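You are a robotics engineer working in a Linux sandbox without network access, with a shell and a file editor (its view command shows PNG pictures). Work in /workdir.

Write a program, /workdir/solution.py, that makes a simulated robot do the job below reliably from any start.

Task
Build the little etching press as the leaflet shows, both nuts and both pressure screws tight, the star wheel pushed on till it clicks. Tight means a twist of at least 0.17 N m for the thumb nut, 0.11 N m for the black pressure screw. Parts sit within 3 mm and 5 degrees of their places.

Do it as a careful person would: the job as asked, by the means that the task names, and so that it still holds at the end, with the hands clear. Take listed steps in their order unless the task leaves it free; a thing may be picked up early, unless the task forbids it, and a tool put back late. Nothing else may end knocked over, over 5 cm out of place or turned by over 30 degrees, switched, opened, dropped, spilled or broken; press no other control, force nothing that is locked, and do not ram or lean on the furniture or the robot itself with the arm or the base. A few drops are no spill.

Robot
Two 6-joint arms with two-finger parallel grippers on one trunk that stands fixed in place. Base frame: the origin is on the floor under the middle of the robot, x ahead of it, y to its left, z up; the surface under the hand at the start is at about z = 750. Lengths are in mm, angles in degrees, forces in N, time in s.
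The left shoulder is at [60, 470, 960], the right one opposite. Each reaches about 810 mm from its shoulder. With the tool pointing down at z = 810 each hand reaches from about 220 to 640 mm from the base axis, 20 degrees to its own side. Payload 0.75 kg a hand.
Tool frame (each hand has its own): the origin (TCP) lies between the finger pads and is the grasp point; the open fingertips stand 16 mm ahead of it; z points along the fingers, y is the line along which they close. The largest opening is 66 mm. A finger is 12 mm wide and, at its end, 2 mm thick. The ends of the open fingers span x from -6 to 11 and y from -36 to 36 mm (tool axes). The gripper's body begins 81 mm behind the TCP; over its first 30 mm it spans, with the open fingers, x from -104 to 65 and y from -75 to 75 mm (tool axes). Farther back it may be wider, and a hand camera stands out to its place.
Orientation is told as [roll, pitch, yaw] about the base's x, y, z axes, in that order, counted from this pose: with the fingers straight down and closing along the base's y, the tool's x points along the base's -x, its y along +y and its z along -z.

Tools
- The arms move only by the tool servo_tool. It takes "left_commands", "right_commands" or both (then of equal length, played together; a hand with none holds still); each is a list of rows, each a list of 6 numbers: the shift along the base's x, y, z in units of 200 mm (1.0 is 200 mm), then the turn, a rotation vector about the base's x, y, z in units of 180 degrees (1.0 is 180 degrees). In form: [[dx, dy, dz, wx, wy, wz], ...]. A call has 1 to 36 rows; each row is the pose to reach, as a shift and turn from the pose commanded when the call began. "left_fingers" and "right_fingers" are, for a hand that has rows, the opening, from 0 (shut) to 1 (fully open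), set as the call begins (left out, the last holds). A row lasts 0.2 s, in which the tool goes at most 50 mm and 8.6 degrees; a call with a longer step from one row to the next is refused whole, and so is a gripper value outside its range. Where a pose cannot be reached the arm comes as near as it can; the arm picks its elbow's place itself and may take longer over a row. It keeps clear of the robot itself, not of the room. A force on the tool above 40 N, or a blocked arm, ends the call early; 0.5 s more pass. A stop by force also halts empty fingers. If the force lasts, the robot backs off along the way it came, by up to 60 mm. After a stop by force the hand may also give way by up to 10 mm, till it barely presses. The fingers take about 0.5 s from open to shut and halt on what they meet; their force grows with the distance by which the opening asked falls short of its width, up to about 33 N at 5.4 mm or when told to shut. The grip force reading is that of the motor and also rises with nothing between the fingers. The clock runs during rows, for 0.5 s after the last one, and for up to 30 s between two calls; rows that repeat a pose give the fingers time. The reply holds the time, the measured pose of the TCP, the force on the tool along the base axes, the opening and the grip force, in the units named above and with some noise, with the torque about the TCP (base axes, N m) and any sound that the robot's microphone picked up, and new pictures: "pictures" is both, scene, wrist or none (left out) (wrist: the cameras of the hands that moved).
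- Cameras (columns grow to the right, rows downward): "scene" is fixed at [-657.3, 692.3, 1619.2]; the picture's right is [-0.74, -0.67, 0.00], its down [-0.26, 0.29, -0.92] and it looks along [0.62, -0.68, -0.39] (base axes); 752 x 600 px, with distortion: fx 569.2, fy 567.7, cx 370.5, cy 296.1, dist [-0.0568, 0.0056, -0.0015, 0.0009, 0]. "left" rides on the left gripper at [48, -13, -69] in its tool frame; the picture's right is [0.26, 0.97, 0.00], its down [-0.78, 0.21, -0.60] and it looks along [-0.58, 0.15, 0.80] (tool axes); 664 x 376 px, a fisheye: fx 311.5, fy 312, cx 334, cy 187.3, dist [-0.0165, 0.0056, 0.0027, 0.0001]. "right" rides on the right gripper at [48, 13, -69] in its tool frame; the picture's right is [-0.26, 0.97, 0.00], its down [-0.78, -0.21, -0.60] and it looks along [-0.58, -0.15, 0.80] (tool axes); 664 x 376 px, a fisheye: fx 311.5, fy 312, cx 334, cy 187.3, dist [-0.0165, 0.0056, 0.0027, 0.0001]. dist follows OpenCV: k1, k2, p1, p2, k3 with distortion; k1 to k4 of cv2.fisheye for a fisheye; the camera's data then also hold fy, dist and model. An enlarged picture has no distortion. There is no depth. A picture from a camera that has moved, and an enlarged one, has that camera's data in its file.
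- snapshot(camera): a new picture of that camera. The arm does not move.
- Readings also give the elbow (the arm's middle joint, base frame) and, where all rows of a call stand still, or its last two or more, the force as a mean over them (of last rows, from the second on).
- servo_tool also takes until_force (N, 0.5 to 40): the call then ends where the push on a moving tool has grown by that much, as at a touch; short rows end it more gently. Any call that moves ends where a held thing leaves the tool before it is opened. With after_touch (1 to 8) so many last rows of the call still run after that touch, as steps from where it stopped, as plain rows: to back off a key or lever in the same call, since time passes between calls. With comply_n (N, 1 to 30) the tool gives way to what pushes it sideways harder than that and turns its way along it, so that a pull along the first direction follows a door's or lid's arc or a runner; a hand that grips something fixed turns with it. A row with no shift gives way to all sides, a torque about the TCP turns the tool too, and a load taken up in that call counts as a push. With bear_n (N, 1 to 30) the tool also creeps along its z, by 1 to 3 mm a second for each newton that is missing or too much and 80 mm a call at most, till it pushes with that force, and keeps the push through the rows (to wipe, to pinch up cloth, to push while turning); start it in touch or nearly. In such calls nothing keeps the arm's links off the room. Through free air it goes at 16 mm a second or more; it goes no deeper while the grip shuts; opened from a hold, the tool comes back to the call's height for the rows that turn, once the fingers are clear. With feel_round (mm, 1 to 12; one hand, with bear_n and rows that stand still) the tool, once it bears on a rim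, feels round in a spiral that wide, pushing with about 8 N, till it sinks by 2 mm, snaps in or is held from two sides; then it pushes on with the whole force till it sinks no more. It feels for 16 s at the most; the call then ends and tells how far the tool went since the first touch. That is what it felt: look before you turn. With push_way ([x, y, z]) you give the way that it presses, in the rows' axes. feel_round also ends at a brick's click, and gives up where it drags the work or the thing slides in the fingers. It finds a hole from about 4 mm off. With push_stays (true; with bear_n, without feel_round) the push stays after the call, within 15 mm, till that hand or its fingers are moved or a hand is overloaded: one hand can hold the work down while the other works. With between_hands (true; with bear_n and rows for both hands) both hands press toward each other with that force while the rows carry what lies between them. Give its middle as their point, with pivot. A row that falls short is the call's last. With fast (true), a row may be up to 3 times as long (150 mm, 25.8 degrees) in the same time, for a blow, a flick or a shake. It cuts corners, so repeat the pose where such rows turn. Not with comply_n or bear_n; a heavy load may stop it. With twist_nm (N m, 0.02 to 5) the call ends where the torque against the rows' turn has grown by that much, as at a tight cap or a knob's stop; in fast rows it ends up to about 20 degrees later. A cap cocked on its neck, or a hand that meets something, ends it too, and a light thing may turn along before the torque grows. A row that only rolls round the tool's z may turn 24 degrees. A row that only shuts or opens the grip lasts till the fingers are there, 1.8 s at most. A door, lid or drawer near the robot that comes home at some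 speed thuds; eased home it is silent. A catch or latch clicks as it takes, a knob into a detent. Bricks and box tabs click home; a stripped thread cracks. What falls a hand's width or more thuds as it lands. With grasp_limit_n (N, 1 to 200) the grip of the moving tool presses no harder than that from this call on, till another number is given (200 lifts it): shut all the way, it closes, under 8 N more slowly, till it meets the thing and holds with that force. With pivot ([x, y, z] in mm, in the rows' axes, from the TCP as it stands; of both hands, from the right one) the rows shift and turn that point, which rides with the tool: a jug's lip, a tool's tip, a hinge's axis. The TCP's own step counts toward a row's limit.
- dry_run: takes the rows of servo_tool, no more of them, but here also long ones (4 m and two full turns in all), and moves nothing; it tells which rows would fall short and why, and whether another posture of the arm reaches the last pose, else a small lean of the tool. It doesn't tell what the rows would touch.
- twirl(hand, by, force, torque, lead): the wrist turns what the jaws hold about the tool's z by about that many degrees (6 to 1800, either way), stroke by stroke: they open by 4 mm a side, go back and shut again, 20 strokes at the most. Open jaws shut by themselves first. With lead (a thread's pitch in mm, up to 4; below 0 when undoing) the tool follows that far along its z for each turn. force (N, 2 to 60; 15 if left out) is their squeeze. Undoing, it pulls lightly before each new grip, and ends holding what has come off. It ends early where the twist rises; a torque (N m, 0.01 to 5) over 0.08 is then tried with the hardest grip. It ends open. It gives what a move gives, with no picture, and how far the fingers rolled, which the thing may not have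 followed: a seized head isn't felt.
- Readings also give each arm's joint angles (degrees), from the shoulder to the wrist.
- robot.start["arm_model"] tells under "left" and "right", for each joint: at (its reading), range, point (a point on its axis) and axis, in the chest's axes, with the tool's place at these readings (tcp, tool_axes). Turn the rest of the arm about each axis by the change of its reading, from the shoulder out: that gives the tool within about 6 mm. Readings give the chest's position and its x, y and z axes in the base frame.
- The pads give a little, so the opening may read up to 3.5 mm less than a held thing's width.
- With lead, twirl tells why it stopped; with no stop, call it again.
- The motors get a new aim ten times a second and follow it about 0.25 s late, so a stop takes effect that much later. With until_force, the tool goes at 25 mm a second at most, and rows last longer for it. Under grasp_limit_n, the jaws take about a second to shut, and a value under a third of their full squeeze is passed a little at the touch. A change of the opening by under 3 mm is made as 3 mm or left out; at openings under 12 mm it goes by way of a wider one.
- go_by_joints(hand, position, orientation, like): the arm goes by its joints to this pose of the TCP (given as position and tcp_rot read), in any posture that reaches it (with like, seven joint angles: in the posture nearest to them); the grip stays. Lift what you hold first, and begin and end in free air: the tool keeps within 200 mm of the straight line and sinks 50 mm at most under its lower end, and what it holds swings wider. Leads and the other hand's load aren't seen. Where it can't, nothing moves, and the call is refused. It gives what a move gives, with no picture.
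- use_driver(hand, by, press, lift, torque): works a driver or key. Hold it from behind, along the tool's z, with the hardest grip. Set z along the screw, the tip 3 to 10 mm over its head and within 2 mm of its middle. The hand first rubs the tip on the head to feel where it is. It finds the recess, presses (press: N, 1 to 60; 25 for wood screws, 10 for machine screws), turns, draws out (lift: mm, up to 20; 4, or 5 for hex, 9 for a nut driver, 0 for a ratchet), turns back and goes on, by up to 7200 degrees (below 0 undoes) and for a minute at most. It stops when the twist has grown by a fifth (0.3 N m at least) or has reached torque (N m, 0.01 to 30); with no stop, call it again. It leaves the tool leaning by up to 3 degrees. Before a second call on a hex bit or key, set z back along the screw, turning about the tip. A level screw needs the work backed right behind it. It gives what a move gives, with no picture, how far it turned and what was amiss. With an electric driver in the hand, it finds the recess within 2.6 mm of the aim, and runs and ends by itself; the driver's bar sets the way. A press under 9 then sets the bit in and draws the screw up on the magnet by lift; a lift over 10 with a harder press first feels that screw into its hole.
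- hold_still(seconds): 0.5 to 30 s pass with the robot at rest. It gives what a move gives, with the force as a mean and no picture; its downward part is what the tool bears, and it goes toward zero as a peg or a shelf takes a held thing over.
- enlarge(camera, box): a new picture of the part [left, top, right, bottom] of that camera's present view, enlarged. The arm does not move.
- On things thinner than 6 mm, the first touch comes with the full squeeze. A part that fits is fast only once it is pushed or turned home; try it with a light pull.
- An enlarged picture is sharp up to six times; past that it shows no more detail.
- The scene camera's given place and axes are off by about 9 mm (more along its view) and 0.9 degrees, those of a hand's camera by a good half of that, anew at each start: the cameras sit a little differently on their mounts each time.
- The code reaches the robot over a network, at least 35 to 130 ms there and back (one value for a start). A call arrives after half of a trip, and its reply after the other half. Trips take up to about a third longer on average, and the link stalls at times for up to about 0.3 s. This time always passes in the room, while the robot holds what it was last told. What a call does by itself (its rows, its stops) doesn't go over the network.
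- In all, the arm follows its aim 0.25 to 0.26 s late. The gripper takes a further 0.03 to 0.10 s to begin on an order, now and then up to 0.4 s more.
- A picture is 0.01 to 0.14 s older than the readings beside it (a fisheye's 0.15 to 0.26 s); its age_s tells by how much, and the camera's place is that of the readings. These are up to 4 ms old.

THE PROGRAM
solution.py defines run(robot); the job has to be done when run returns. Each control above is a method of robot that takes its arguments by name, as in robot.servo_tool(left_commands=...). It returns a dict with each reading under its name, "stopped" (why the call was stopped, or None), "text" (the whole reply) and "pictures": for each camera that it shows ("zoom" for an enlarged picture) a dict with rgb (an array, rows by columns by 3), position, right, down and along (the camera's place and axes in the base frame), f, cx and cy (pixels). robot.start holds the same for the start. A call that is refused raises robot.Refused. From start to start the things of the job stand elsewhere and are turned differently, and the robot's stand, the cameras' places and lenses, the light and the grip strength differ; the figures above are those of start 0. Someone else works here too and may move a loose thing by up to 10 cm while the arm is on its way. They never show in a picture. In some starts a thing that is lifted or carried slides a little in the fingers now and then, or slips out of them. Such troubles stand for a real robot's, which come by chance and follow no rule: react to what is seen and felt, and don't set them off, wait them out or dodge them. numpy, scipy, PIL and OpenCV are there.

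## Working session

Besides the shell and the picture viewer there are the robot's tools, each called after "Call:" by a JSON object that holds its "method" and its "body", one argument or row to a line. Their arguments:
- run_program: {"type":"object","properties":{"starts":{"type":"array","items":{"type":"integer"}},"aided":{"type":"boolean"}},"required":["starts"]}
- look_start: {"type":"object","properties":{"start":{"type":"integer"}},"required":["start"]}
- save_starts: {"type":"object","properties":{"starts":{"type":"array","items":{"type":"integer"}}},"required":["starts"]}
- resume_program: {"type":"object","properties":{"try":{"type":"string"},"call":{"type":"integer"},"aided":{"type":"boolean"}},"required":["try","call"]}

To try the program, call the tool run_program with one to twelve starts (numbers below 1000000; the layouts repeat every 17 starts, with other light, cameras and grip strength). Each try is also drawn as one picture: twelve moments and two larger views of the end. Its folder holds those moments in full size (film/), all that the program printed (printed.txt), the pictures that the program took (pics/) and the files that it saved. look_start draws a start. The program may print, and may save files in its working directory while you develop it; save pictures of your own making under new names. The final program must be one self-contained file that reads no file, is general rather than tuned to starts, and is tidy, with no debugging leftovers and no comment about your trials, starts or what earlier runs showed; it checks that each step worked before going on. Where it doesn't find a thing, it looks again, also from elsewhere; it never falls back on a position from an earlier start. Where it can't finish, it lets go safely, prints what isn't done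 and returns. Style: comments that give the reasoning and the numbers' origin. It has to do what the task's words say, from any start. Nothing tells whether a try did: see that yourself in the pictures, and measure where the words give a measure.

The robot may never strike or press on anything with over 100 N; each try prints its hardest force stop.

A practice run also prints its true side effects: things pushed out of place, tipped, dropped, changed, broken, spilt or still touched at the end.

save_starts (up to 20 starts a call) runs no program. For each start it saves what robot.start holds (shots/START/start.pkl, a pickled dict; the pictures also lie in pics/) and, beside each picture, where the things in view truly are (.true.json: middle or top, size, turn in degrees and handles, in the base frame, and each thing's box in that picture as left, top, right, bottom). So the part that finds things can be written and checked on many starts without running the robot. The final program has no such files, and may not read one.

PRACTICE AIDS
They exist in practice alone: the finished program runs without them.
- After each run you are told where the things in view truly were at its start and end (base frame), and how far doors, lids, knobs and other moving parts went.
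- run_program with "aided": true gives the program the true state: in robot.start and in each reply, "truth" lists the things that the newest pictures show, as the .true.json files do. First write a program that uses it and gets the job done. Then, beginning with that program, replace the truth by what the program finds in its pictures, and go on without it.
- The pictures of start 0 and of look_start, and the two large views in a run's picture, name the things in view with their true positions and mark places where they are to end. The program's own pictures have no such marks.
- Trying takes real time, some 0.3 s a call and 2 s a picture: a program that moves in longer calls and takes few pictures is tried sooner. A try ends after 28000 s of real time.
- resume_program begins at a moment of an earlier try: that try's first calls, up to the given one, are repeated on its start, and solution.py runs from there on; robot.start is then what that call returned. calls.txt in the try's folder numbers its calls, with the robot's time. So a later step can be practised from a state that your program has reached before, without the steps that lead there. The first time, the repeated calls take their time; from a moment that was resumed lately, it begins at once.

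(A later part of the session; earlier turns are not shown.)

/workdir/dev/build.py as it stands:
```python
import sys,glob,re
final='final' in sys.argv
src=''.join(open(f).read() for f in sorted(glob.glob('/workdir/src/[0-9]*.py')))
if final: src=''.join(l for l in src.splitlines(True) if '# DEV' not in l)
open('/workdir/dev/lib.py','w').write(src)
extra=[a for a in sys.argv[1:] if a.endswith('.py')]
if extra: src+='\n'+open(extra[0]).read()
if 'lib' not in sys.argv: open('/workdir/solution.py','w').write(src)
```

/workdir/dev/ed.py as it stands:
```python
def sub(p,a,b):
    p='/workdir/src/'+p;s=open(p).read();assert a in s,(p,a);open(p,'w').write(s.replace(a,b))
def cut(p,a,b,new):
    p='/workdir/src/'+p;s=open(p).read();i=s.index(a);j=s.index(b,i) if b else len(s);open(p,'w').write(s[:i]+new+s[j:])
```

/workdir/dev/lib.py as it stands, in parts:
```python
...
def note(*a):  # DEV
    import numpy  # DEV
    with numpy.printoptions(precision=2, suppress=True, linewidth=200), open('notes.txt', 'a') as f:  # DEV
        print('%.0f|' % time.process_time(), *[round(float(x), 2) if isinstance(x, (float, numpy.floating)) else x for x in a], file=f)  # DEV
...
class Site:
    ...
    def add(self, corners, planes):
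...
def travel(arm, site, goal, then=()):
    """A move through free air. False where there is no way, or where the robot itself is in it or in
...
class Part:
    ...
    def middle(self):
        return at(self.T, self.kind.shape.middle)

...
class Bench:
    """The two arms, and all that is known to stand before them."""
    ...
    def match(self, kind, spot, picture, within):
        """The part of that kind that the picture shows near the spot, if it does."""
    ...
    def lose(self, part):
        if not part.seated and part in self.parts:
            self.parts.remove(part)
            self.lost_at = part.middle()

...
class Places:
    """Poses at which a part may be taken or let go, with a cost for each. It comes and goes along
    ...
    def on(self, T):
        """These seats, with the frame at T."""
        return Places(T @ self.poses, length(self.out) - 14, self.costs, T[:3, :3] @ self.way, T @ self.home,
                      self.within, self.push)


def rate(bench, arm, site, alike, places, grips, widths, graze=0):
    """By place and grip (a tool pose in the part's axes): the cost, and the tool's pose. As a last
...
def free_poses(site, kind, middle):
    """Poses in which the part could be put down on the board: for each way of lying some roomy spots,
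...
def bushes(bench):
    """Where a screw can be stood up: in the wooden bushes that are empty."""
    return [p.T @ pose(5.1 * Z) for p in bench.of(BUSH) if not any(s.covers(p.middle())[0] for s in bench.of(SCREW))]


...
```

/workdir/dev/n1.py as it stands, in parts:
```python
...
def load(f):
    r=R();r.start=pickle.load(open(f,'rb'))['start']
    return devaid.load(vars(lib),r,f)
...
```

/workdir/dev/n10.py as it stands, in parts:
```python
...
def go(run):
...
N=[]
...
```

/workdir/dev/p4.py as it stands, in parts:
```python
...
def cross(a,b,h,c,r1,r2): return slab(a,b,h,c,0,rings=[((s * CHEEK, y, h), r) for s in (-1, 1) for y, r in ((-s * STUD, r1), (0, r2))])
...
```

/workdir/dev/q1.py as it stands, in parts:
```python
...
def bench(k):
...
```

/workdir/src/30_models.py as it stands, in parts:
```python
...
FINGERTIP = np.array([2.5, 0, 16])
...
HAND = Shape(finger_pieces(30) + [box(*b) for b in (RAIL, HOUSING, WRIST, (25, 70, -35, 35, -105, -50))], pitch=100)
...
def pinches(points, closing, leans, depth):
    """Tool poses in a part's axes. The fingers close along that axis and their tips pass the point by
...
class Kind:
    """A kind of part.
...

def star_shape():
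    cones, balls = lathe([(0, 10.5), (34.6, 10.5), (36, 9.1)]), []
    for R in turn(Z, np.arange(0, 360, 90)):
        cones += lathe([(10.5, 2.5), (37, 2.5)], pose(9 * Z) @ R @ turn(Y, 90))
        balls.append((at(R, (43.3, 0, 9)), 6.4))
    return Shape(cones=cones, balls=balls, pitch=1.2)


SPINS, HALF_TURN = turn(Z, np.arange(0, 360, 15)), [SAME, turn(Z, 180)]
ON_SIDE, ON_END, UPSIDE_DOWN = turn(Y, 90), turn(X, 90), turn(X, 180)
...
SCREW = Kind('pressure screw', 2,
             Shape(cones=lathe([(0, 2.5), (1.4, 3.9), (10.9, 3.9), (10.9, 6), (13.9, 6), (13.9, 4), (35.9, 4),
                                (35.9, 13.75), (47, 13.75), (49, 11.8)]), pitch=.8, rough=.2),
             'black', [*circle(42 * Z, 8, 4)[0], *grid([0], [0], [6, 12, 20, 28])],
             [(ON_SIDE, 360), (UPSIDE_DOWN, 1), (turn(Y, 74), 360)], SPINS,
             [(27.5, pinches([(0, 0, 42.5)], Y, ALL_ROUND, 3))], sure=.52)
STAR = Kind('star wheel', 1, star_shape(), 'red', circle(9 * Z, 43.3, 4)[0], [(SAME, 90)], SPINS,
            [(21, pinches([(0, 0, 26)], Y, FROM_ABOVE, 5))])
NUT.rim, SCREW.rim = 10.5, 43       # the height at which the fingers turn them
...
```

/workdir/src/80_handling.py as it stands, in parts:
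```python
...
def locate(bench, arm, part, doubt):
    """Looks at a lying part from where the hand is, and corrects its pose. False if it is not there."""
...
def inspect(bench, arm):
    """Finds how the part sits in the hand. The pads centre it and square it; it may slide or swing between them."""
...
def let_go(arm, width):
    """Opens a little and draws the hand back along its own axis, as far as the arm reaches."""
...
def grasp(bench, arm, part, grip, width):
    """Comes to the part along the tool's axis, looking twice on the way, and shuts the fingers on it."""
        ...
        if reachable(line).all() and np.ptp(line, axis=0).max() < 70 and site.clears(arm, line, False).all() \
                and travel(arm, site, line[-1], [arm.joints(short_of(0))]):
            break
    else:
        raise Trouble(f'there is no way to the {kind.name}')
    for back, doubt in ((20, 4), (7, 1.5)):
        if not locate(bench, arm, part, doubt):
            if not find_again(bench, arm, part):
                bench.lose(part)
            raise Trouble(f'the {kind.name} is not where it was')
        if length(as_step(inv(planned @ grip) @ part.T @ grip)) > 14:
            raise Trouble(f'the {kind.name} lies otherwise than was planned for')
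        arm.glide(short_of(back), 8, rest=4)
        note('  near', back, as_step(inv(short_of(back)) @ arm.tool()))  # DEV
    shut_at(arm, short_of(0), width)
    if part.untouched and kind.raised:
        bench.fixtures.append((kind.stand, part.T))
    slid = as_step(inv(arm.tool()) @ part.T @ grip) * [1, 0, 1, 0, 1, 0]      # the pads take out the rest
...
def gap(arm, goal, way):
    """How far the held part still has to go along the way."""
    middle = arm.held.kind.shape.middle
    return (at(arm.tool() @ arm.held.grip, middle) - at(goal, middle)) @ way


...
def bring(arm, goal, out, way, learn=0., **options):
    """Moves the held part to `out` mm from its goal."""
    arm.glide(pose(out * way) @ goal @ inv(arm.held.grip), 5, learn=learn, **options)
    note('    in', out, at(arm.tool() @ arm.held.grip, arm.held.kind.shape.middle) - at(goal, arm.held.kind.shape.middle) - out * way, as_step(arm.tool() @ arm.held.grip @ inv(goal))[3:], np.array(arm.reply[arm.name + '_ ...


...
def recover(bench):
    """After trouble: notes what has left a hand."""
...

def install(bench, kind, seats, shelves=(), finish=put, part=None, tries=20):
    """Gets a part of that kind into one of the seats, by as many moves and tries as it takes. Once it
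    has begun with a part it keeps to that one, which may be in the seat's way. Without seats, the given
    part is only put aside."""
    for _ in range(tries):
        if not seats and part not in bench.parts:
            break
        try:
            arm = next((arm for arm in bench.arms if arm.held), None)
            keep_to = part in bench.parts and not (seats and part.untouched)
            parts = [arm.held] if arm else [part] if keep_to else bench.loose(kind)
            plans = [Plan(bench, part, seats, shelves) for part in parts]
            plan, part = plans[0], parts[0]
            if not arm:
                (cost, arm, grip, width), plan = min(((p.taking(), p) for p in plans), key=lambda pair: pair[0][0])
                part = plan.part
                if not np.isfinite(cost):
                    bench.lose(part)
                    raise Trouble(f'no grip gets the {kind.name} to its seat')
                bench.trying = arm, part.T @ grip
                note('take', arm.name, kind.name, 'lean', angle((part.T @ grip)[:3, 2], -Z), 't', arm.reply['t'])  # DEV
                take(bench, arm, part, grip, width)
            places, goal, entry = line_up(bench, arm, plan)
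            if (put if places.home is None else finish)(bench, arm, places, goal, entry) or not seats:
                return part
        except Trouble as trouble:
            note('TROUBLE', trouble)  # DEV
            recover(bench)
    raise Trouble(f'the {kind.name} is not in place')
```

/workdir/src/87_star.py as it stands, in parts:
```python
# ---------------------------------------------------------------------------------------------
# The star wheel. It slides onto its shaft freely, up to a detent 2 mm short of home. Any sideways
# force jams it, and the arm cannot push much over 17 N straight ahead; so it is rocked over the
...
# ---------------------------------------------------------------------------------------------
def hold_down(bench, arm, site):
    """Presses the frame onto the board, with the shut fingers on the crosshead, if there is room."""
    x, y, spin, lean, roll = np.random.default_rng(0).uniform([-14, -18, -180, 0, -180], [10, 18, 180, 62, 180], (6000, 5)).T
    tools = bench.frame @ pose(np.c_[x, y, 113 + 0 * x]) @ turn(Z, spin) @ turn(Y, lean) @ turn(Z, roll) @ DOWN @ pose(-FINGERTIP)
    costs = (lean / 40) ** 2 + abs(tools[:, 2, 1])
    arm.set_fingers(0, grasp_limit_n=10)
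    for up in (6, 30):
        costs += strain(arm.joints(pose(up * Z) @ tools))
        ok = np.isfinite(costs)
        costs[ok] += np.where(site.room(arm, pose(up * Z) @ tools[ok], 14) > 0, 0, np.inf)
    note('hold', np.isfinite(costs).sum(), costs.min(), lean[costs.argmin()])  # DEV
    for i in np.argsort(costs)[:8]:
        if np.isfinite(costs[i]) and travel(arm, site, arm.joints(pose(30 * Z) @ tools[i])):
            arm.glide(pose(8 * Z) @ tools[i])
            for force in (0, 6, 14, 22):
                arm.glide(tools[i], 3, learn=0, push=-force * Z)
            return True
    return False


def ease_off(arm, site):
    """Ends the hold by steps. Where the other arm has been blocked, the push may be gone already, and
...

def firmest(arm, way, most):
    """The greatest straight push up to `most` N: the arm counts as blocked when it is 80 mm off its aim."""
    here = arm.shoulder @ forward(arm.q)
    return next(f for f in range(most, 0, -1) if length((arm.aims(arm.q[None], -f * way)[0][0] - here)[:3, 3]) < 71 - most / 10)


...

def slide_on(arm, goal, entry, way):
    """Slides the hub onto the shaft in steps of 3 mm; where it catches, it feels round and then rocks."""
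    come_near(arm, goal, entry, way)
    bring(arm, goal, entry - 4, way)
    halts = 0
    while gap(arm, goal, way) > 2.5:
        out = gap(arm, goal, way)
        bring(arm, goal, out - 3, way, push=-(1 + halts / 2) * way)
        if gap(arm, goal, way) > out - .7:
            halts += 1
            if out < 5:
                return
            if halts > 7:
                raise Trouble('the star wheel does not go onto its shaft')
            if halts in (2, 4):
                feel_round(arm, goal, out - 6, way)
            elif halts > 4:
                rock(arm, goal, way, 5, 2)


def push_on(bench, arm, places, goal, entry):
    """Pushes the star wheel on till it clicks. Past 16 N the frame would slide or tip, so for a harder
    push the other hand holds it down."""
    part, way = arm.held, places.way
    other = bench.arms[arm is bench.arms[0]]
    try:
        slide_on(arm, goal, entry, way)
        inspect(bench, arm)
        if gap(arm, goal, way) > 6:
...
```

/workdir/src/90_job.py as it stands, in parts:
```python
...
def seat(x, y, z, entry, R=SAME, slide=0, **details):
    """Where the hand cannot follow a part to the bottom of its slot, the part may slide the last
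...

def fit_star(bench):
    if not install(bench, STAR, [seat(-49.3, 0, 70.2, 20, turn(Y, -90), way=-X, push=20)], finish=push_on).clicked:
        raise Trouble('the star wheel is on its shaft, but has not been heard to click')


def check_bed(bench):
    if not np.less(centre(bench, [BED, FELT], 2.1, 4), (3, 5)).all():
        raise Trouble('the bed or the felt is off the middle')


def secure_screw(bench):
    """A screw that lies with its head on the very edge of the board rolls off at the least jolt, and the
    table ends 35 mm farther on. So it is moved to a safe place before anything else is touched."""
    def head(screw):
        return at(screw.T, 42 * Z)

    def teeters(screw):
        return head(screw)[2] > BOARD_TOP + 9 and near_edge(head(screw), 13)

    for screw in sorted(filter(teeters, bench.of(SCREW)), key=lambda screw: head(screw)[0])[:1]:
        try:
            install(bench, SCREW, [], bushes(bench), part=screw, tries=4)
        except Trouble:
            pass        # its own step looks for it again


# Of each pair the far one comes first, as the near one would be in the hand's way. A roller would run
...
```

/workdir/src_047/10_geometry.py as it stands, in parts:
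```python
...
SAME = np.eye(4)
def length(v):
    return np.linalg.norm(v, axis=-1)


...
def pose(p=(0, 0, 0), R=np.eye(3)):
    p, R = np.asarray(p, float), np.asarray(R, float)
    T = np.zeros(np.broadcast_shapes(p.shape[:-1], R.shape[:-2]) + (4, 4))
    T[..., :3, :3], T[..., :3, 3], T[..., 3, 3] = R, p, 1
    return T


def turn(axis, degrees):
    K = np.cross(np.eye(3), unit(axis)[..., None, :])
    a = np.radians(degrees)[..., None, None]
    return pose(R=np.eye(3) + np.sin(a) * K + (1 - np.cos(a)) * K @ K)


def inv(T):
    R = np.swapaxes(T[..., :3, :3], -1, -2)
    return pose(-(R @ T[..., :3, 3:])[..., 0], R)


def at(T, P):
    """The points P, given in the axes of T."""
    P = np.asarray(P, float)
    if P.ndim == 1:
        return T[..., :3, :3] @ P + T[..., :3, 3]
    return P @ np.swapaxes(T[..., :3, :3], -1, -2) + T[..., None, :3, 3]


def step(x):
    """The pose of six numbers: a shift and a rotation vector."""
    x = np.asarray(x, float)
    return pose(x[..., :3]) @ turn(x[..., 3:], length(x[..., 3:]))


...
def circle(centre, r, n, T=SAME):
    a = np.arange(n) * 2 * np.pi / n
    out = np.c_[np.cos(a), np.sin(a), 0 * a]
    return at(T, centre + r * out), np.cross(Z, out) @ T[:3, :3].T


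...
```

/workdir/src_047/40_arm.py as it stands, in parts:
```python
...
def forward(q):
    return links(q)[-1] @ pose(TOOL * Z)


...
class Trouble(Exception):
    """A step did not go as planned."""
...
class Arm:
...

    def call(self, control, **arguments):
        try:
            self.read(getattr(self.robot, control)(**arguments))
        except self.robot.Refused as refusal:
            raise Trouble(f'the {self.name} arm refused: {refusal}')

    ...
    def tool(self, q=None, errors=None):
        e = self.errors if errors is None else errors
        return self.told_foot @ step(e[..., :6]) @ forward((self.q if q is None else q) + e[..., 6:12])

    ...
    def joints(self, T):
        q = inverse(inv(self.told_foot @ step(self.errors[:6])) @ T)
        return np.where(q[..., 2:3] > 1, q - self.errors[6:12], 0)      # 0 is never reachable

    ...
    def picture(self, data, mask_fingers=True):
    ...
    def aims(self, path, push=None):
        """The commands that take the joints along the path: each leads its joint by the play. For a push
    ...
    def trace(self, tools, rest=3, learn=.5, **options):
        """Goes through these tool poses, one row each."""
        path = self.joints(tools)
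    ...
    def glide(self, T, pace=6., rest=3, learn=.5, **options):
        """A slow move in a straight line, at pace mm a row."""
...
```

```bash
cd /workdir; grep -v "pic \| in " runs/051_start118/notes.txt | cut -c1-230 | tail -22
```

```text
4|   near 7 [ 0.43 -0.42 -1.12 -0.1  -0.02  0.15]
4|   at [-0.34  0.35 -0.08 -0.16 -0.02  0.06]
4|   shut 19.5 21.0 33.2 [-0.36  0.25 -0.06 -0.16 -0.02  0.06]
4|   lifted 26.0 [0.25 1.17 6.05]
4|   inspect star wheel 3 0.85 331 slid [ 0.28 -0.85 -0.4   0.22  0.14  0.15] w 19.5 at [ 112.25 -335.59   33.29] TRUE [ 112 -336   33] yaw 89.0 tilt 1
4| put [27.2] True [-46.99   1.25  70.2 ] lean 59.84
5|   inspect star wheel 3 0.76 331 slid [ 0.05 -0.09 -0.19 -0.04 -0.42  0.19] w 19.5 at [-98.23   1.11  72.99] TRUE [-99   1  73] yaw -90.0 tilt 90
5|   track [0.81, 0.81] 623 [ 2.76  2.15  0.21 -0.03  0.01 -0.04] TRUE none
6|   inspect star wheel 3 0.78 331 slid [ 0.08  0.01 -0.1  -0.01 -0.18 -0.07] w 19.5 at [-66.23   1.37  70.72] TRUE [-66   1  70] yaw -90.0 tilt 90
6| on  [('long-shaf', [549.0, 2.0, 835.0]), ('crosshead', [557.0, 1.0, 873.0]), ('little st', [489.0, 1.0, 835.0])]
6| hold 31 0.83 36.06
6| held  [('long-shaf', [549.0, 2.0, 835.0]), ('crosshead', [557.0, 1.0, 873.0]), ('little st', [489.0, 1.0, 835.0])]
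7|     rocked [19.    3.99 -0.  ] 2.5 -1.56  19.5 [-10.2   7.8  -5.2]
7|   inspect star wheel 3 0.76 326 slid [-1.21  0.37 -1.25  2.43 -0.14  3.13] w 19.5 at [-65.74   1.05  70.8 ] TRUE [-66   1  71] yaw -90.0 tilt 89
7| (19, np.int64(-4), 2.5)  [('long-shaf', [549.0, 2.0, 835.0]), ('crosshead', [557.0, 1.0, 873.0]), ('little st', [489.0, 1.0, 836.0])]
7|     rocked [22.    5.98 -0.  ] 2.5 -1.99  19.5 [-11.5  10.   -5.6]
8|   inspect star wheel 3 0.72 314 slid [ 0.08  0.1  -0.45 -0.11 -1.44 -0.23] w 19.5 at [-63.13   1.02  70.83] TRUE [-64   1  71] yaw -90.0 tilt 89
8| (22, np.int64(-6), 2.5)  [('long-shaf', [550.0, 2.0, 835.0]), ('crosshead', [558.0, 1.0, 873.0]), ('little st', [491.0, 1.0, 836.0])]
8|     rocked [22.    5.98 -0.  ] 4 -5.11 snap 19.8 [-11.   10.7  -6.1]
9|   inspect star wheel 3 0.75 292 slid [-2.33  0.04 -2.79  0.68  0.07  0.4 ] w 19.8 at [-63.13   1.53  70.41] TRUE [-64   1  70] yaw -90.0 tilt 90
9| (22, np.int64(-6), 4) snap [('long-shaf', [550.0, 2.0, 835.0]), ('crosshead', [558.0, 1.0, 873.0]), ('little st', [491.0, 1.0, 835.0])]
9| end snap [('long-shaf', [550.0, 2.0, 835.0]), ('crosshead', [558.0, 1.0, 873.0]), ('little st', [491.0, 1.0, 835.0])]
```

```bash
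cd /workdir/dev; sed -i 's/for F,deg in (.*):$/for F,deg in ((22,1.2),(25,1.2),(28,1.2),(25,2.5),(28,2.5),(28,4)):/' x_star2.py; python build.py x_star2.py; grep -n "for F,deg" ../solution.py
```

```text
2432:        for F,deg in ((22,1.2),(25,1.2),(28,1.2),(25,2.5),(28,2.5),(28,4)):
```

Call:
{"method": "resume_program", "body": {
  "try": "050_start118",
  "call": 1646,
  "aided": true
}}

```text
start 118: the program ran to its end; ended at 2604 s after 61 calls; force stops 0; side effects: none; picture: runs/052_start118/film.png
truly, at the start (base frame, mm): short bearing block middle [346.0, 129.0, 766.0], turned 123.0 degrees; tall bearing block middle [428.0, -400.0, 773.0], turned -147.0 degrees; guide roller middle [480.0, 290.0, 775.0], turned -90.0 degrees; short bearing block middle [361.0, 351.0, 766.0], turned -114.0 degrees; tall bearing block middle [347.0, -415.0, 772.0], turned 87.0 degrees; guide roller middle [480.0, 355.0, 775.0], turned -90.0 degrees; lower roller middle [485.0, 200.0, 782.0], turned -90.0 degrees; long-shafted roller middle [485.0, -200.0, 782.0], turned -90.0 degrees; little press bed middle [610.0, 280.0, 773.0], turned -90.0 degrees; felt pad middle [385.0, 0.0, 772.0], turned -90.0 degrees; crosshead middle [500.0, -295.0, 773.0], turned -90.0 degrees; thumb nut middle [374.0, -272.0, 767.0], turned -117.0 degrees; thumb nut middle [613.0, -430.0, 759.0], turned 102.0 degrees; black pressure screw middle [345.0, -316.0, 774.0], turned 83.0 degrees; black pressure screw middle [576.0, -362.0, 774.0], turned 32.0 degrees; little star wheel middle [666.0, -335.0, 778.0], turned 89.0 degrees
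truly, at the end (base frame, mm): guide roller middle [560.0, 74.0, 799.0], turned -90.0 degrees; tall bearing block middle [520.0, 2.0, 852.0], turned -90.0 degrees; guide roller middle [559.0, -70.0, 799.0], turned -90.0 degrees; little press bed middle [559.0, 3.0, 811.0], turned -90.0 degrees; felt pad middle [560.0, 1.0, 818.0], turned -90.0 degrees; crosshead middle [558.0, 1.0, 873.0], turned -90.0 degrees; thumb nut middle [597.0, -19.0, 884.0], turned -103.0 degrees; thumb nut middle [519.0, 23.0, 884.0], turned -153.0 degrees; black pressure screw middle [597.0, 1.0, 891.0], turned 170.0 degrees; black pressure screw middle [519.0, 1.0, 891.0], turned -179.0 degrees; little star wheel middle [491.0, 1.0, 835.0], turned -89.0 degrees; little press work board middle [502.0, 1.0, 763.0], turned -90.0 degrees; little press frame middle [558.0, 2.0, 825.0], turned -90.0 degrees; little press leaflet middle [814.0, -26.0, 883.0], turned -82.0 degrees; blue t-shirt middle [542.0, 791.0, 760.0], its own corners (two of the hem, then the upper outer ends) [[342.0, 942.0, 752.0], [365.0, 630.0, 752.0], [654.0, 579.0, 754.0], [639.0, 964.0, 751.0]], the middle of its top edge [650.0, 792.0, 752.0], 56% lying open
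```

```bash
cd /workdir; grep -v "pic \| in " runs/052_start118/notes.txt | cut -c1-230 | tail -12
```

```text
3|   track [0.81, 0.81] 647 [ 2.88  2.16  0.26 -0.    0.02 -0.02] TRUE [ 3  2 60] yaw -90.0 tilt 0
3|   inspect star wheel 3 0.77 333 slid [ 0.09  0.07 -0.19  0.06 -0.1  -0.13] w 19.5 at [-66.27   1.46  70.89] TRUE [-66   1  70] yaw -90.0 tilt 90
3| on  [('long-shaf', [549.0, 2.0, 835.0]), ('crosshead', [557.0, 1.0, 873.0]), ('little st', [489.0, 1.0, 835.0])]
3| hold 31 0.83 36.06
4| held  [('long-shaf', [549.0, 2.0, 835.0]), ('crosshead', [557.0, 1.0, 873.0]), ('little st', [489.0, 2.0, 835.0])]
4|     rocked [22.    7.99 -0.  ] 1.2 -0.94  19.5 [-11.9   5.9  -6.2]
4|   inspect star wheel 3 0.74 332 slid [-0.74  0.   -0.95  0.62 -0.25  1.58] w 19.5 at [-64.95   1.88  70.46] TRUE [-66   2  70] yaw -90.0 tilt 90
4| (22, np.int64(-8), 1.2)  [('long-shaf', [549.0, 2.0, 835.0]), ('crosshead', [557.0, 1.0, 873.0]), ('little st', [489.0, 2.0, 835.0])]
4|     rocked [25.    9.99 -0.  ] 1.2 -2.36 snap 19.5 [-15.6   3.   -5.2]
5|   inspect star wheel 3 0.74 330 slid [-0.64  0.09 -0.78  0.45 -0.16  0.4 ] w 19.5 at [-63.8    1.95  70.39] TRUE [-64   2  70] yaw -90.0 tilt 90
5| (25, np.int64(-10), 1.2) snap [('crosshead', [558.0, 1.0, 873.0]), ('little st', [491.0, 2.0, 835.0])]
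5| end snap [('crosshead', [558.0, 1.0, 873.0]), ('little st', [491.0, 1.0, 835.0])]
```

```bash
cd /workdir; sed -n 1,189p src/10_geometry.py; cat dev/n1.py dev/ed.py
```

```text
import numpy as np
import cv2
from scipy.ndimage import gaussian_filter1d
from scipy.spatial import ConvexHull
from scipy.spatial.transform import Rotation

cv2.setNumThreads(1)

# ---------------------------------------------------------------------------------------------
# Poses are 4 x 4 matrices, in mm and degrees; most helpers also take stacks of them.
# ---------------------------------------------------------------------------------------------
X, Y, Z = np.eye(3)
SAME = np.eye(4)


def length(v):
    return np.linalg.norm(v, axis=-1)


def unit(v):
    v = np.asarray(v, float)
    return v / np.maximum(length(v), 1e-12)[..., None]


def pose(p=(0, 0, 0), R=np.eye(3)):
    p, R = np.asarray(p, float), np.asarray(R, float)
    T = np.zeros(np.broadcast_shapes(p.shape[:-1], R.shape[:-2]) + (4, 4))
    T[..., :3, :3], T[..., :3, 3], T[..., 3, 3] = R, p, 1
    return T


def turn(axis, degrees):
    K = np.cross(np.eye(3), unit(axis)[..., None, :])
    a = np.radians(degrees)[..., None, None]
    return pose(R=np.eye(3) + np.sin(a) * K + (1 - np.cos(a)) * K @ K)


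def inv(T):
    R = np.swapaxes(T[..., :3, :3], -1, -2)
    return pose(-(R @ T[..., :3, 3:])[..., 0], R)


def at(T, P):
    """The points P, given in the axes of T."""
    P = np.asarray(P, float)
    if P.ndim == 1:
        return T[..., :3, :3] @ P + T[..., :3, 3]
    return P @ np.swapaxes(T[..., :3, :3], -1, -2) + T[..., None, :3, 3]


def step(x):
    """The pose of six numbers: a shift and a rotation vector."""
    x = np.asarray(x, float)
    return pose(x[..., :3]) @ turn(x[..., 3:], length(x[..., 3:]))


def as_step(T):
    w = Rotation.from_matrix(T[..., :3, :3].reshape(-1, 3, 3)).as_rotvec(degrees=True)
    return np.concatenate([T[..., :3, 3], w.reshape(T.shape[:-2] + (3,))], -1)


def angle(a, b):
    return np.degrees(np.arccos(np.clip((unit(a) * unit(b)).sum(-1), -1, 1)))


def levelled(T, z):
    """The pose laid flat at that height."""
    return pose((*T[:2, 3], z)) @ turn(Z, np.degrees(np.arctan2(T[1, 0], T[0, 0])))


def grid(xs, ys, zs):
    return [(x, y, z) for x in xs for y in ys for z in zs]


def between(a, b, pitch):
    """Points from a to b, both included, at most pitch apart."""
    a, b = np.asarray(a, float), np.asarray(b, float)
    return np.linspace(a, b, int(length(b - a) / pitch) + 2)


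# ---------------------------------------------------------------------------------------------
# Solid models, built of convex pieces.
# ---------------------------------------------------------------------------------------------
def loft(bottom, top):
    """The corners and edges of the solid between two outlines."""
    n = len(bottom)
    edges = [e for i in range(n) for e in ((i, (i + 1) % n), (n + i, n + (i + 1) % n), (i, n + i))]
    return np.vstack([bottom, top]).astype(float), edges


def prism(outline, axis, lo, hi):
    outline = np.array(outline, float)
    return loft(np.insert(outline, axis, lo, 1), np.insert(outline, axis, hi, 1))


def box(x0, x1, y0, y1, z0, z1):
    return prism([(x0, y0), (x1, y0), (x1, y1), (x0, y1)], 2, z0, z1)


def lathe(profile, T=SAME):
    """The cones of a turned part from its (z, radius) profile."""
    return [(T, *a, *b) for a, b in zip(profile, profile[1:]) if b[0] > a[0]]


def circle(centre, r, n, T=SAME):
    a = np.arange(n) * 2 * np.pi / n
    out = np.c_[np.cos(a), np.sin(a), 0 * a]
    return at(T, centre + r * out), np.cross(Z, out) @ T[:3, :3].T


class Shape:
    """A solid that can tell what it hides and which of its edges an eye sees. Its edge points lie
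    `pitch` mm apart; on a knurled part the true edges wave round them by `rough` mm."""
    SKEW = np.array([.36, .48, .8])     # any direction that no edge has

    def __init__(self, prisms=(), cones=(), balls=(), rings=(), lines=(), pitch=1.0, rough=0.):
        self.cones, self.balls, self.pitch, self.rough = cones, balls, pitch, rough
        self.bodies = [V for V, _ in prisms]
        self.bodies += [np.vstack([circle(z0 * Z, r0, 16, T)[0], circle(z1 * Z, r1, 16, T)[0]])
                        for T, z0, r0, z1, r1 in cones]
        self.bodies += [np.vstack([circle(c + r * np.sin(a) * Z, r * np.cos(a), 8)[0]
                                   for a in (-1.2, -.45, .45, 1.2)]) for c, r in balls]
        self.corners = np.vstack(self.bodies)
        self.middle = (self.corners.min(0) + self.corners.max(0)) / 2
        self.radius = length(self.corners - self.middle).max()
        planes = [np.unique(ConvexHull(V).equations.round(6), axis=0) for V in self.bodies]
        self.planes = np.vstack(planes).astype(np.float32)
        self.first = np.cumsum([0] + [len(p) for p in planes[:-1]])

        pieces = [self.line(V[i], V[j]) for V, edges in prisms for i, j in edges]
        if pieces:
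            # Where two pieces meet flush, half or all of a small ring round the seam is solid: no edge.
            P, D = map(np.vstack, zip(*pieces))
            u = unit(np.cross(D, self.SKEW))
            solid = sum(self.holds(P + .15 * (np.cos(a) * u + np.sin(a) * np.cross(D, u))).astype(int)
                        for a in np.arange(24) * np.pi / 12 + .05)
            keep = (np.abs(solid - 12) > 1) & (solid < 23)
            pieces = [(P[keep], D[keep])]
        pieces += [self.line(*np.array(ends, float)) for ends in lines]
        rims = {(id(T), z, r): (z * Z, r, T) for T, z0, r0, z1, r1 in cones for z, r in ((z0, r0), (z1, r1))}
        for centre, r, T in list(rims.values()) + [(np.array(c, float), r, SAME) for c, r in rings]:
            pieces.append(circle(centre, r, max(int(2 * np.pi * r / pitch), 12), T))
        self.P, self.D = map(np.vstack, zip(*pieces))
        self.sketches = {}

    def line(self, a, b):
        n = max(int(round(length(b - a) / self.pitch)), 1)
        return a + np.outer((np.arange(n) + .5) / n, b - a), np.tile(unit(b - a), (n, 1))

    def holds(self, P, grow=0.):
        heights = P.astype(np.float32) @ self.planes[:, :3].T + self.planes[:, 3]
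        return (np.maximum.reduceat(heights, self.first, axis=1) < grow).any(1)

    def hides(self, P, eye, grow=-.08):
        """Which lines of sight from the eye to the points P pass through the solid."""
        normals, offsets = self.planes[:, :3], self.planes[:, 3] - np.float32(grow)
        s, e = P.astype(np.float32) @ normals.T + offsets, normals @ eye.astype(np.float32) + offsets
        with np.errstate(divide='ignore', invalid='ignore'):
            t = s / (s - e)
        enter = np.maximum.reduceat(np.where(s > 0, np.where(e > 0, 2, t), 0), self.first, axis=1)
        leave = np.minimum.reduceat(np.where((s <= 0) & (e > 0), t, 1), self.first, axis=1)
        return (enter < leave).any(1)

    def edges(self, eye):
        """Points and directions of the edges and outlines that the eye sees."""
        pieces = [(self.P, self.D)]
        for T, z0, r0, z1, r1 in self.cones:
            e = at(inv(T), eye)
            c = (r0 + (r1 - r0) / (z1 - z0) * (e[2] - z0)) / max(np.hypot(e[0], e[1]), 1e-6)
            if abs(c) < .98:
                for a in np.arctan2(e[1], e[0]) + np.arccos(c) * np.array([1, -1]):
                    out = np.array([np.cos(a), np.sin(a), 0])
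                    pieces.append(self.line(*at(T, [r0 * out + z0 * Z, r1 * out + z1 * Z])))
        for c, r in self.balls:
            w, k = unit(eye - c), r / length(eye - c)
            u = unit(np.cross(w, self.SKEW))
            pieces.append(circle(r * k * Z, r * np.sqrt(1 - k * k), 24, pose(c, np.c_[u, np.cross(w, u), w])))
        P, D = map(np.vstack, zip(*pieces))
        seen = ~self.hides(P, eye)
        return P[seen], D[seen]

    def sketch(self, eye):
        """Some 70 of those edge points, kept for directions about 12 degrees apart: for quick searches."""
        key = tuple(np.round(unit(eye - self.middle) * 5).astype(int))
        if key not in self.sketches:
            P, D = self.edges(self.middle + 250 * unit(np.array(key) + .1))
            pick = np.linspace(0, len(P) - 1, 70).astype(int)
            self.sketches[key] = P[pick], D[pick]
        return self.sketches[key]
import pickle,sys,numpy as np
sys.path.insert(0,'/workdir/dev')
import lib,devaid
from lib import *
np.set_printoptions(precision=1,suppress=True,linewidth=200)
class R:
    Refused=Exception
def load(f):
    r=R();r.start=pickle.load(open(f,'rb'))['start']
    return devaid.load(vars(lib),r,f)
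if __name__=='__main__':
    b=load('/workdir/runs/042_start0/s0.pkl');arm=b.arms[1]
    part=[p for p in b.parts if p.kind is SHORT][1]
    arm.q=np.array([ 67.79,60.69,64.35,-60.9,30.1,81.19]);goal=np.array([ 23.53,67.11,30.09,41.89,69.13,-80.29])
    part.T=pose((-165.43,173.44,21.2))@turn(Z,30-90)@pose(-SHORT.shape.middle);part.grip=inv(arm.tool())@part.T;arm.held=part;arm.opening=18.8
    site=b.site(part)
    print([ (c,w[-1]) for c,w in ways_up(arm,site,arm.q)]);print([ (c,w[-1]) for c,w in ways_up(arm,site,goal)])
    q=arm.q
    line = np.vstack([q, arm.joints(pose(np.outer(np.arange(10, 131, 10), Z)) @ arm.tool(q))]);print(line)
    print(site.leeway(arm,line,False,-np.inf),site.leeway(arm,line,True,-np.inf))
    u=ways_up(arm,site,arm.q);d=ways_up(arm,site,goal)
    for i,a in u[-3:]:
        for j,c in d[-3:]:
            print(i,j,site.leeway(arm,between(a[-1],c[-1],1.2),True,-np.inf).min())
def sub(p,a,b):
    p='/workdir/src/'+p;s=open(p).read();assert a in s,(p,a);open(p,'w').write(s.replace(a,b))
def cut(p,a,b,new):
    p='/workdir/src/'+p;s=open(p).read();i=s.index(a);j=s.index(b,i) if b else len(s);open(p,'w').write(s[:i]+new+s[j:])
```

```bash
cd /workdir; cat dev/sim.py | cut -c1-260
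```

```text
from sim0 import *
t0=time.time();takes=[0];tk=lib.take
def take(*a): takes[0]+=1;tk(*a)
lib.take=take
try:
    for STEP[0],(name,action,*d) in enumerate(STEPS):
        note('STEP',name);action(b,*d)
    clear_off(b);res='OK'
except (Trouble,Hopeless) as e: res=f'FAIL {name}: {e}'
import collections
print(k,seed,tr.FR[k%17],res,'t',int(CL[0]),'cpu',int(time.time()-t0),'takes',takes[0],S,dict(collections.Counter(TR)))
```

```bash
cd /workdir; cp -r src src_050; cd dev; cat > /tmp/e.py <<'EOF'
from ed import *
cut('87_star.py','# The star wheel. It slides','def hold_down','''# The star wheel. It slides onto its shaft freely, up to a detent 2 mm short of home that takes some
# 20 N. A sideways force jams it, and the soft arm cannot push without one; so it is rocked over the
# detent while it is pushed, as one walks a tight knob onto its spindle.
# ---------------------------------------------------------------------------------------------
''')
cut('87_star.py','def firmest','def slide_on','''def straightest(arm, way, force):
    """A push of that force. The arm counts as blocked when it is 80 mm off its aim, which a straight
    push may reach at 16 N; it is far stiffer along its reach, so the push leans that way as needed."""
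    here = arm.shoulder @ forward(arm.q)
    for side in sorted(range(-16, 17), key=abs):
        push = side * np.cross(Z, way) - force * way
        if length((arm.aims(arm.q[None], push)[0][0] - here)[:3, 3]) < 68:
            return push
    return straightest(arm, way, force - 2)


def rock(arm, goal, way, force, degrees):
    """Pushes the star wheel and swings its hub twice round a cone about the middle of its bore."""
    out, push, phase = gap(arm, goal, way) - 1, straightest(arm, way, force), np.linspace(0, 1, 30)
    for share in (.5, 1):
        bring(arm, goal, out, way, rest=1, push=share * push)
    tilts = degrees * np.minimum(1, 6 * np.minimum(phase, 1 - phase))[:, None] * at(turn(Z, 720 * phase), X)
    hubs = pose(out * way) @ goal @ pose(8 * Z) @ step(np.c_[0 * tilts, tilts]) @ pose(-8 * Z)
    arm.trace(hubs @ inv(arm.held.grip), learn=0, push=push)
    note('    rocked', push, degrees, gap(arm, goal, way), arm.heard, arm.width, np.array(arm.reply[arm.name + '_wrist_force']))  # DEV
    bring(arm, goal, gap(arm, goal, way), way)


''')
cut('87_star.py','def push_on','','''def press_home(bench, arm, goal, way, bolder=0):
    """Pushes ever harder till the star wheel clicks or the fingers have crept too far on its hub, and
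    lets go. Past 18 N the frame would slide or tip, so the other hand holds it down."""
    star, other, first = arm.held, bench.arms[arm is bench.arms[0]], arm.held.grip
    site = bench.site(also=[(HAND, arm.tool()), (STAR.shape, star.T)])
    arm.heard, holding = '', True
    try:
        holding = hold_down(bench, other, site)
        for force, degrees in [(20, 2), (24, 2), (24, 4), (28, 2), (28, 4), (30, 5)][bolder:]:
            rock(arm, goal, way, *((force, degrees) if holding else (force * .6, degrees + 1.5)))
            if arm.has_clicked():
                break
            inspect(bench, arm)
            if length(at(inv(star.grip), FINGERTIP) - at(inv(first), FINGERTIP)) > 7:
                break
    except Trouble as trouble:
        note('TROUBLE', trouble)  # DEV
        with suppress(Trouble):
            bring(arm, goal, gap(arm, goal, way), way)
    star.seated, star.clicked = True, arm.has_clicked()
    with suppress(Trouble):
        if holding:
            ease_off(other, site)
    let_go(arm, star.width)
    locate(bench, arm, star, 2)


def push_on(bench, arm, places, goal, entry):
    try:
        slide_on(arm, goal, entry, places.way)
        inspect(bench, arm)
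        if gap(arm, goal, places.way) > 6:
            raise Trouble('the star wheel has slid in the fingers instead of going on')
    except Trouble:
        bring(arm, goal, entry + 14, places.way, rest=4)
        raise
    with suppress(Trouble):
        press_home(bench, arm, goal, places.way)
    return True


def push_again(bench, star, seat, bolder):
    """Takes a fresh grip on the star wheel where it sits on its shaft, and pushes again."""
    site, here = bench.site(star), Places(star.T, 0, way=seat.way, home=seat.home, push=seat.push)
    costs, tools = map(np.vstack, zip(*[rate(bench, arm, site, SPINS, here, STAR.grips, STAR.widths) for arm in bench.arms]))
    i, j = np.unravel_index(costs.argmin(), costs.shape)
    if not np.isfinite(costs[i, j]):
        raise Trouble('no hand has room to push the star wheel')
    bench.trying = arm, tool = bench.arms[i], tools[i, j]
    grasp(bench, arm, star, inv(star.T) @ tool, STAR.widths[j])
    press_home(bench, arm, arm.tool() @ star.grip, seat.way, bolder)


def turn_over(bench, star):
    """A star wheel that has fallen may lie bore up, where no hand can take its hub. So it is taken by one
    ball, stood on the opposite one, and laid down in an arc about that. The hand keeps the lean that
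    holds the wheel at 50 degrees: before and after, the ball turns between the pads if it has to."""
    site, quarters = bench.site(star), turn(Z, np.arange(0, 360, 90))
    grips, angles = pinches([BALL], Y, range(85, 126, 8), 5), np.arange(90, 9, -5)
    widths = np.full(len(grips), 12.8)
    flat = (np.array(free_poses(site, STAR, star.middle()))[:, None] @ quarters).reshape(-1, 1, 4, 4)
    arcs = flat @ pose((-BALL[0], 0, 6.4)) @ turn(Y, -angles) @ pose(2 * BALL[0] * X) @ turn(Y, angles - 50) @ pose(-BALL)
    takes = [rate(bench, arm, site, quarters, Places(star.T), grips, widths, 3) for arm in bench.arms]
    costs = np.array([first + sum(rate(bench, arm, site, SAME[None], Places(poses), grips, widths)[0]
                                  for poses in np.swapaxes(arcs[:, ::8], 0, 1)) for arm, (first, _) in zip(bench.arms, takes)])
    i, k, j = np.unravel_index(costs.argmin(), costs.shape)
    note('turn over', costs.min((1, 2)), [t[0].min() for t in takes], j, arcs[k, -1, :3, 3])  # DEV
    if np.isfinite(costs[i, k, j]):
        bench.trying = arm, tool = bench.arms[i], takes[i][1][0, j]
        star.T, path = tool @ inv(grips[j]), arcs[k] @ grips[j]
        grasp(bench, arm, star, grips[j], widths[j])
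        try:
            arm.glide(pose(20 * Z) @ arm.tool())
            if travel(arm, site, arm.joints(pose(10 * Z) @ path[0])):
                arm.trace(path, learn=0)
        finally:
            star.T = arm.tool() @ star.grip
            bench.lose(star)
            let_go(arm, widths[j])
    bench.lose(star)
''')
sub('10_geometry.py','import numpy as np\n','from contextlib import suppress\n\nimport numpy as np\n')
sub('40_arm.py','''    def call(self, control''','''    def has_clicked(self):
        return 'snap' in self.heard or 'click' in self.heard

    def call(self, control''')
sub('30_models.py','''def star_shape():''','''BALL = np.array([43.3, 0, 9])       # the middle of one of the star wheel's four


def star_shape():''')
sub('30_models.py','at(R, (43.3, 0, 9))','at(R, BALL)')
sub('30_models.py','''STAR = Kind('star wheel', 1, star_shape(), 'red', circle(9 * Z, 43.3, 4)[0], [(SAME, 90)], SPINS,
''','''# After a fall the star wheel may lie on two balls and its hub's tip, or stand on two and lean on something.
STAR = Kind('star wheel', 1, star_shape(), 'red', circle(BALL[2] * Z, BALL[0], 4)[0],
            [(SAME, 90), (turn(Y, 139.5) @ turn(Z, 45), 360), (ON_SIDE @ turn(Z, 45), 360)], SPINS,
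''')
sub('80_handling.py','''def install(bench, kind, seats, shelves=(), finish=put, part=None, tries=20):
    """Gets a part of that kind into one of the seats, by as many moves and tries as it takes. Once it
    has begun with a part it keeps to that one, which may be in the seat's way. Without seats, the given
    part is only put aside."""''','''def install(bench, kind, seats, shelves=(), finish=put, part=None, tries=20, rescue=Bench.lose):
    """Gets a part of that kind into one of the seats, by as many moves and tries as it takes. Once it
    has begun with a part it keeps to that one, which may be in the seat's way. Without seats, the given
    part is only put aside. Where no grip serves, `rescue` is called; by default it is looked for anew."""''')
sub('80_handling.py','''                    bench.lose(part)
                    raise Trouble(f'no grip''','''                    rescue(bench, part)
                    raise Trouble(f'no grip''')
cut('90_job.py','def fit_star','def check_bed','''def fit_star(bench):
    shaft = seat(-49.3, 0, 70.2, 20, turn(Y, -90), way=-X, push=20)
    star = install(bench, STAR, [shaft], finish=push_on, rescue=turn_over)
    for bolder in (1, 2, 3, 1, 2):
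        try:
            if not star.clicked:
                recover(bench)
                push_again(bench, star, shaft.on(bench.frame), bolder)
        except Trouble as trouble:
            note('TROUBLE', trouble)  # DEV
            pass
    if not star.clicked:
        raise Trouble('the star wheel is on its shaft, but has not been heard to click')


''')
sub('90_job.py','''        try:
            if not star.clicked:
                recover(bench)
                push_again(bench, star, shaft.on(bench.frame), bolder)
        except Trouble as trouble:
            note('TROUBLE', trouble)  # DEV
            pass
''','''        if not star.clicked:
            recover(bench)
            with suppress(Trouble):
                push_again(bench, star, shaft.on(bench.frame), bolder)
''')
sub('90_job.py','''        try:
            install(bench, SCREW, [], bushes(bench), part=screw, tries=4)
        except Trouble:
            pass        # its own step looks for it again
''','''        with suppress(Trouble):     # its own step looks for it again
            install(bench, SCREW, [], bushes(bench), part=screw, tries=4)
''')
EOF
PYTHONPATH=. python /tmp/e.py && python build.py lib && python lint.py
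cat > n11.py <<'EOF'
from n1 import *
import json,glob,time
from PIL import Image
print([ (at(T,STAR.shape.corners)[:,2].argsort()[:6], np.sort(at(T,STAR.shape.corners)[:,2])[:8]) for T,_ in STAR.rests[1:2]])
T=STAR.rests[1][0];print('balls',at(T,circle(9*Z,43.3,4)[0])[:,2]-6.4,'tip',at(T,circle(34.6*Z,10.5,64)[0])[:,2].min(),at(T,circle(36*Z,9.1,64)[0])[:,2].min(),'mid',at(T,STAR.shape.middle))
b=load('/workdir/runs/050_start109/s17.pkl');b.tumbled.add(STAR)
for n,name in ((1431,'right'),(1437,'right'),(1442,'left'),(1443,'left'),(1459,'left')):
    d=json.load(open(f'/workdir/runs/050_start109/pics/{n}_zoom.json'));d['rgb']=np.array(Image.open(f'/workdir/runs/050_start109/pics/{n}_zoom.png').convert('RGB'))
    best=None
    for arm in b.arms:
        arm.width=66
        try:
            p=arm.picture(d,False);t=time.time();part=b.match(STAR,np.array([-137,10,5.]),p,28)
            print(n,arm.name,part and (part.middle(),part.T[2,:3],round(part.fit.score,2)),round(time.time()-t,1))
        except Exception as e: print(n,arm.name,repr(e))
EOF
PYTHONPATH=.:$PYTHONPATH python n11.py; cat ../runs/050_start109/pics/1437_zoom.json | head -c 600
```

```text
[(array([ 62,  30,  46,  61,  63, 223]), array([0. , 0.2, 0.2, 0.4, 0.4, 0.5, 0.5, 0.7]))]
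balls [ 0.2 39.9 39.9  0.2] tip 0.1553410841777847 0.0 mid [ 0.   0.  19.6]
1431 left None 0.7
1431 right None 0.9
1437 left (array([-133.3,   11.7,   14.4]), array([-0.5,  0.3, -0.8]), np.float64(0.68)) 1.0
1437 right None 0.7
1442 left (array([-132.4,   11.3,   14.4]), array([-0.5,  0.3, -0.8]), np.float64(0.76)) 0.9
1442 right None 0.4
1443 left (array([-132.5,   11.3,   14.3]), array([-0.5,  0.3, -0.8]), np.float64(0.76)) 0.8
1443 right None 0.4
1459 left None 0.2
1459 right (array([-133.3,   12.2,   15.3]), array([-0.5,  0.3, -0.8]), np.float64(0.82)) 1.1
{"position": [388.1, 102.5, 1026.9], "right": [-0.8892, 0.4574, 0.0006], "down": [0.4521, 0.8786, 0.1535], "along": [0.0697, 0.1368, -0.9882], "f": 1125.1, "cx": 143.6, "cy": 821.7, "age_s": 0.194}
```

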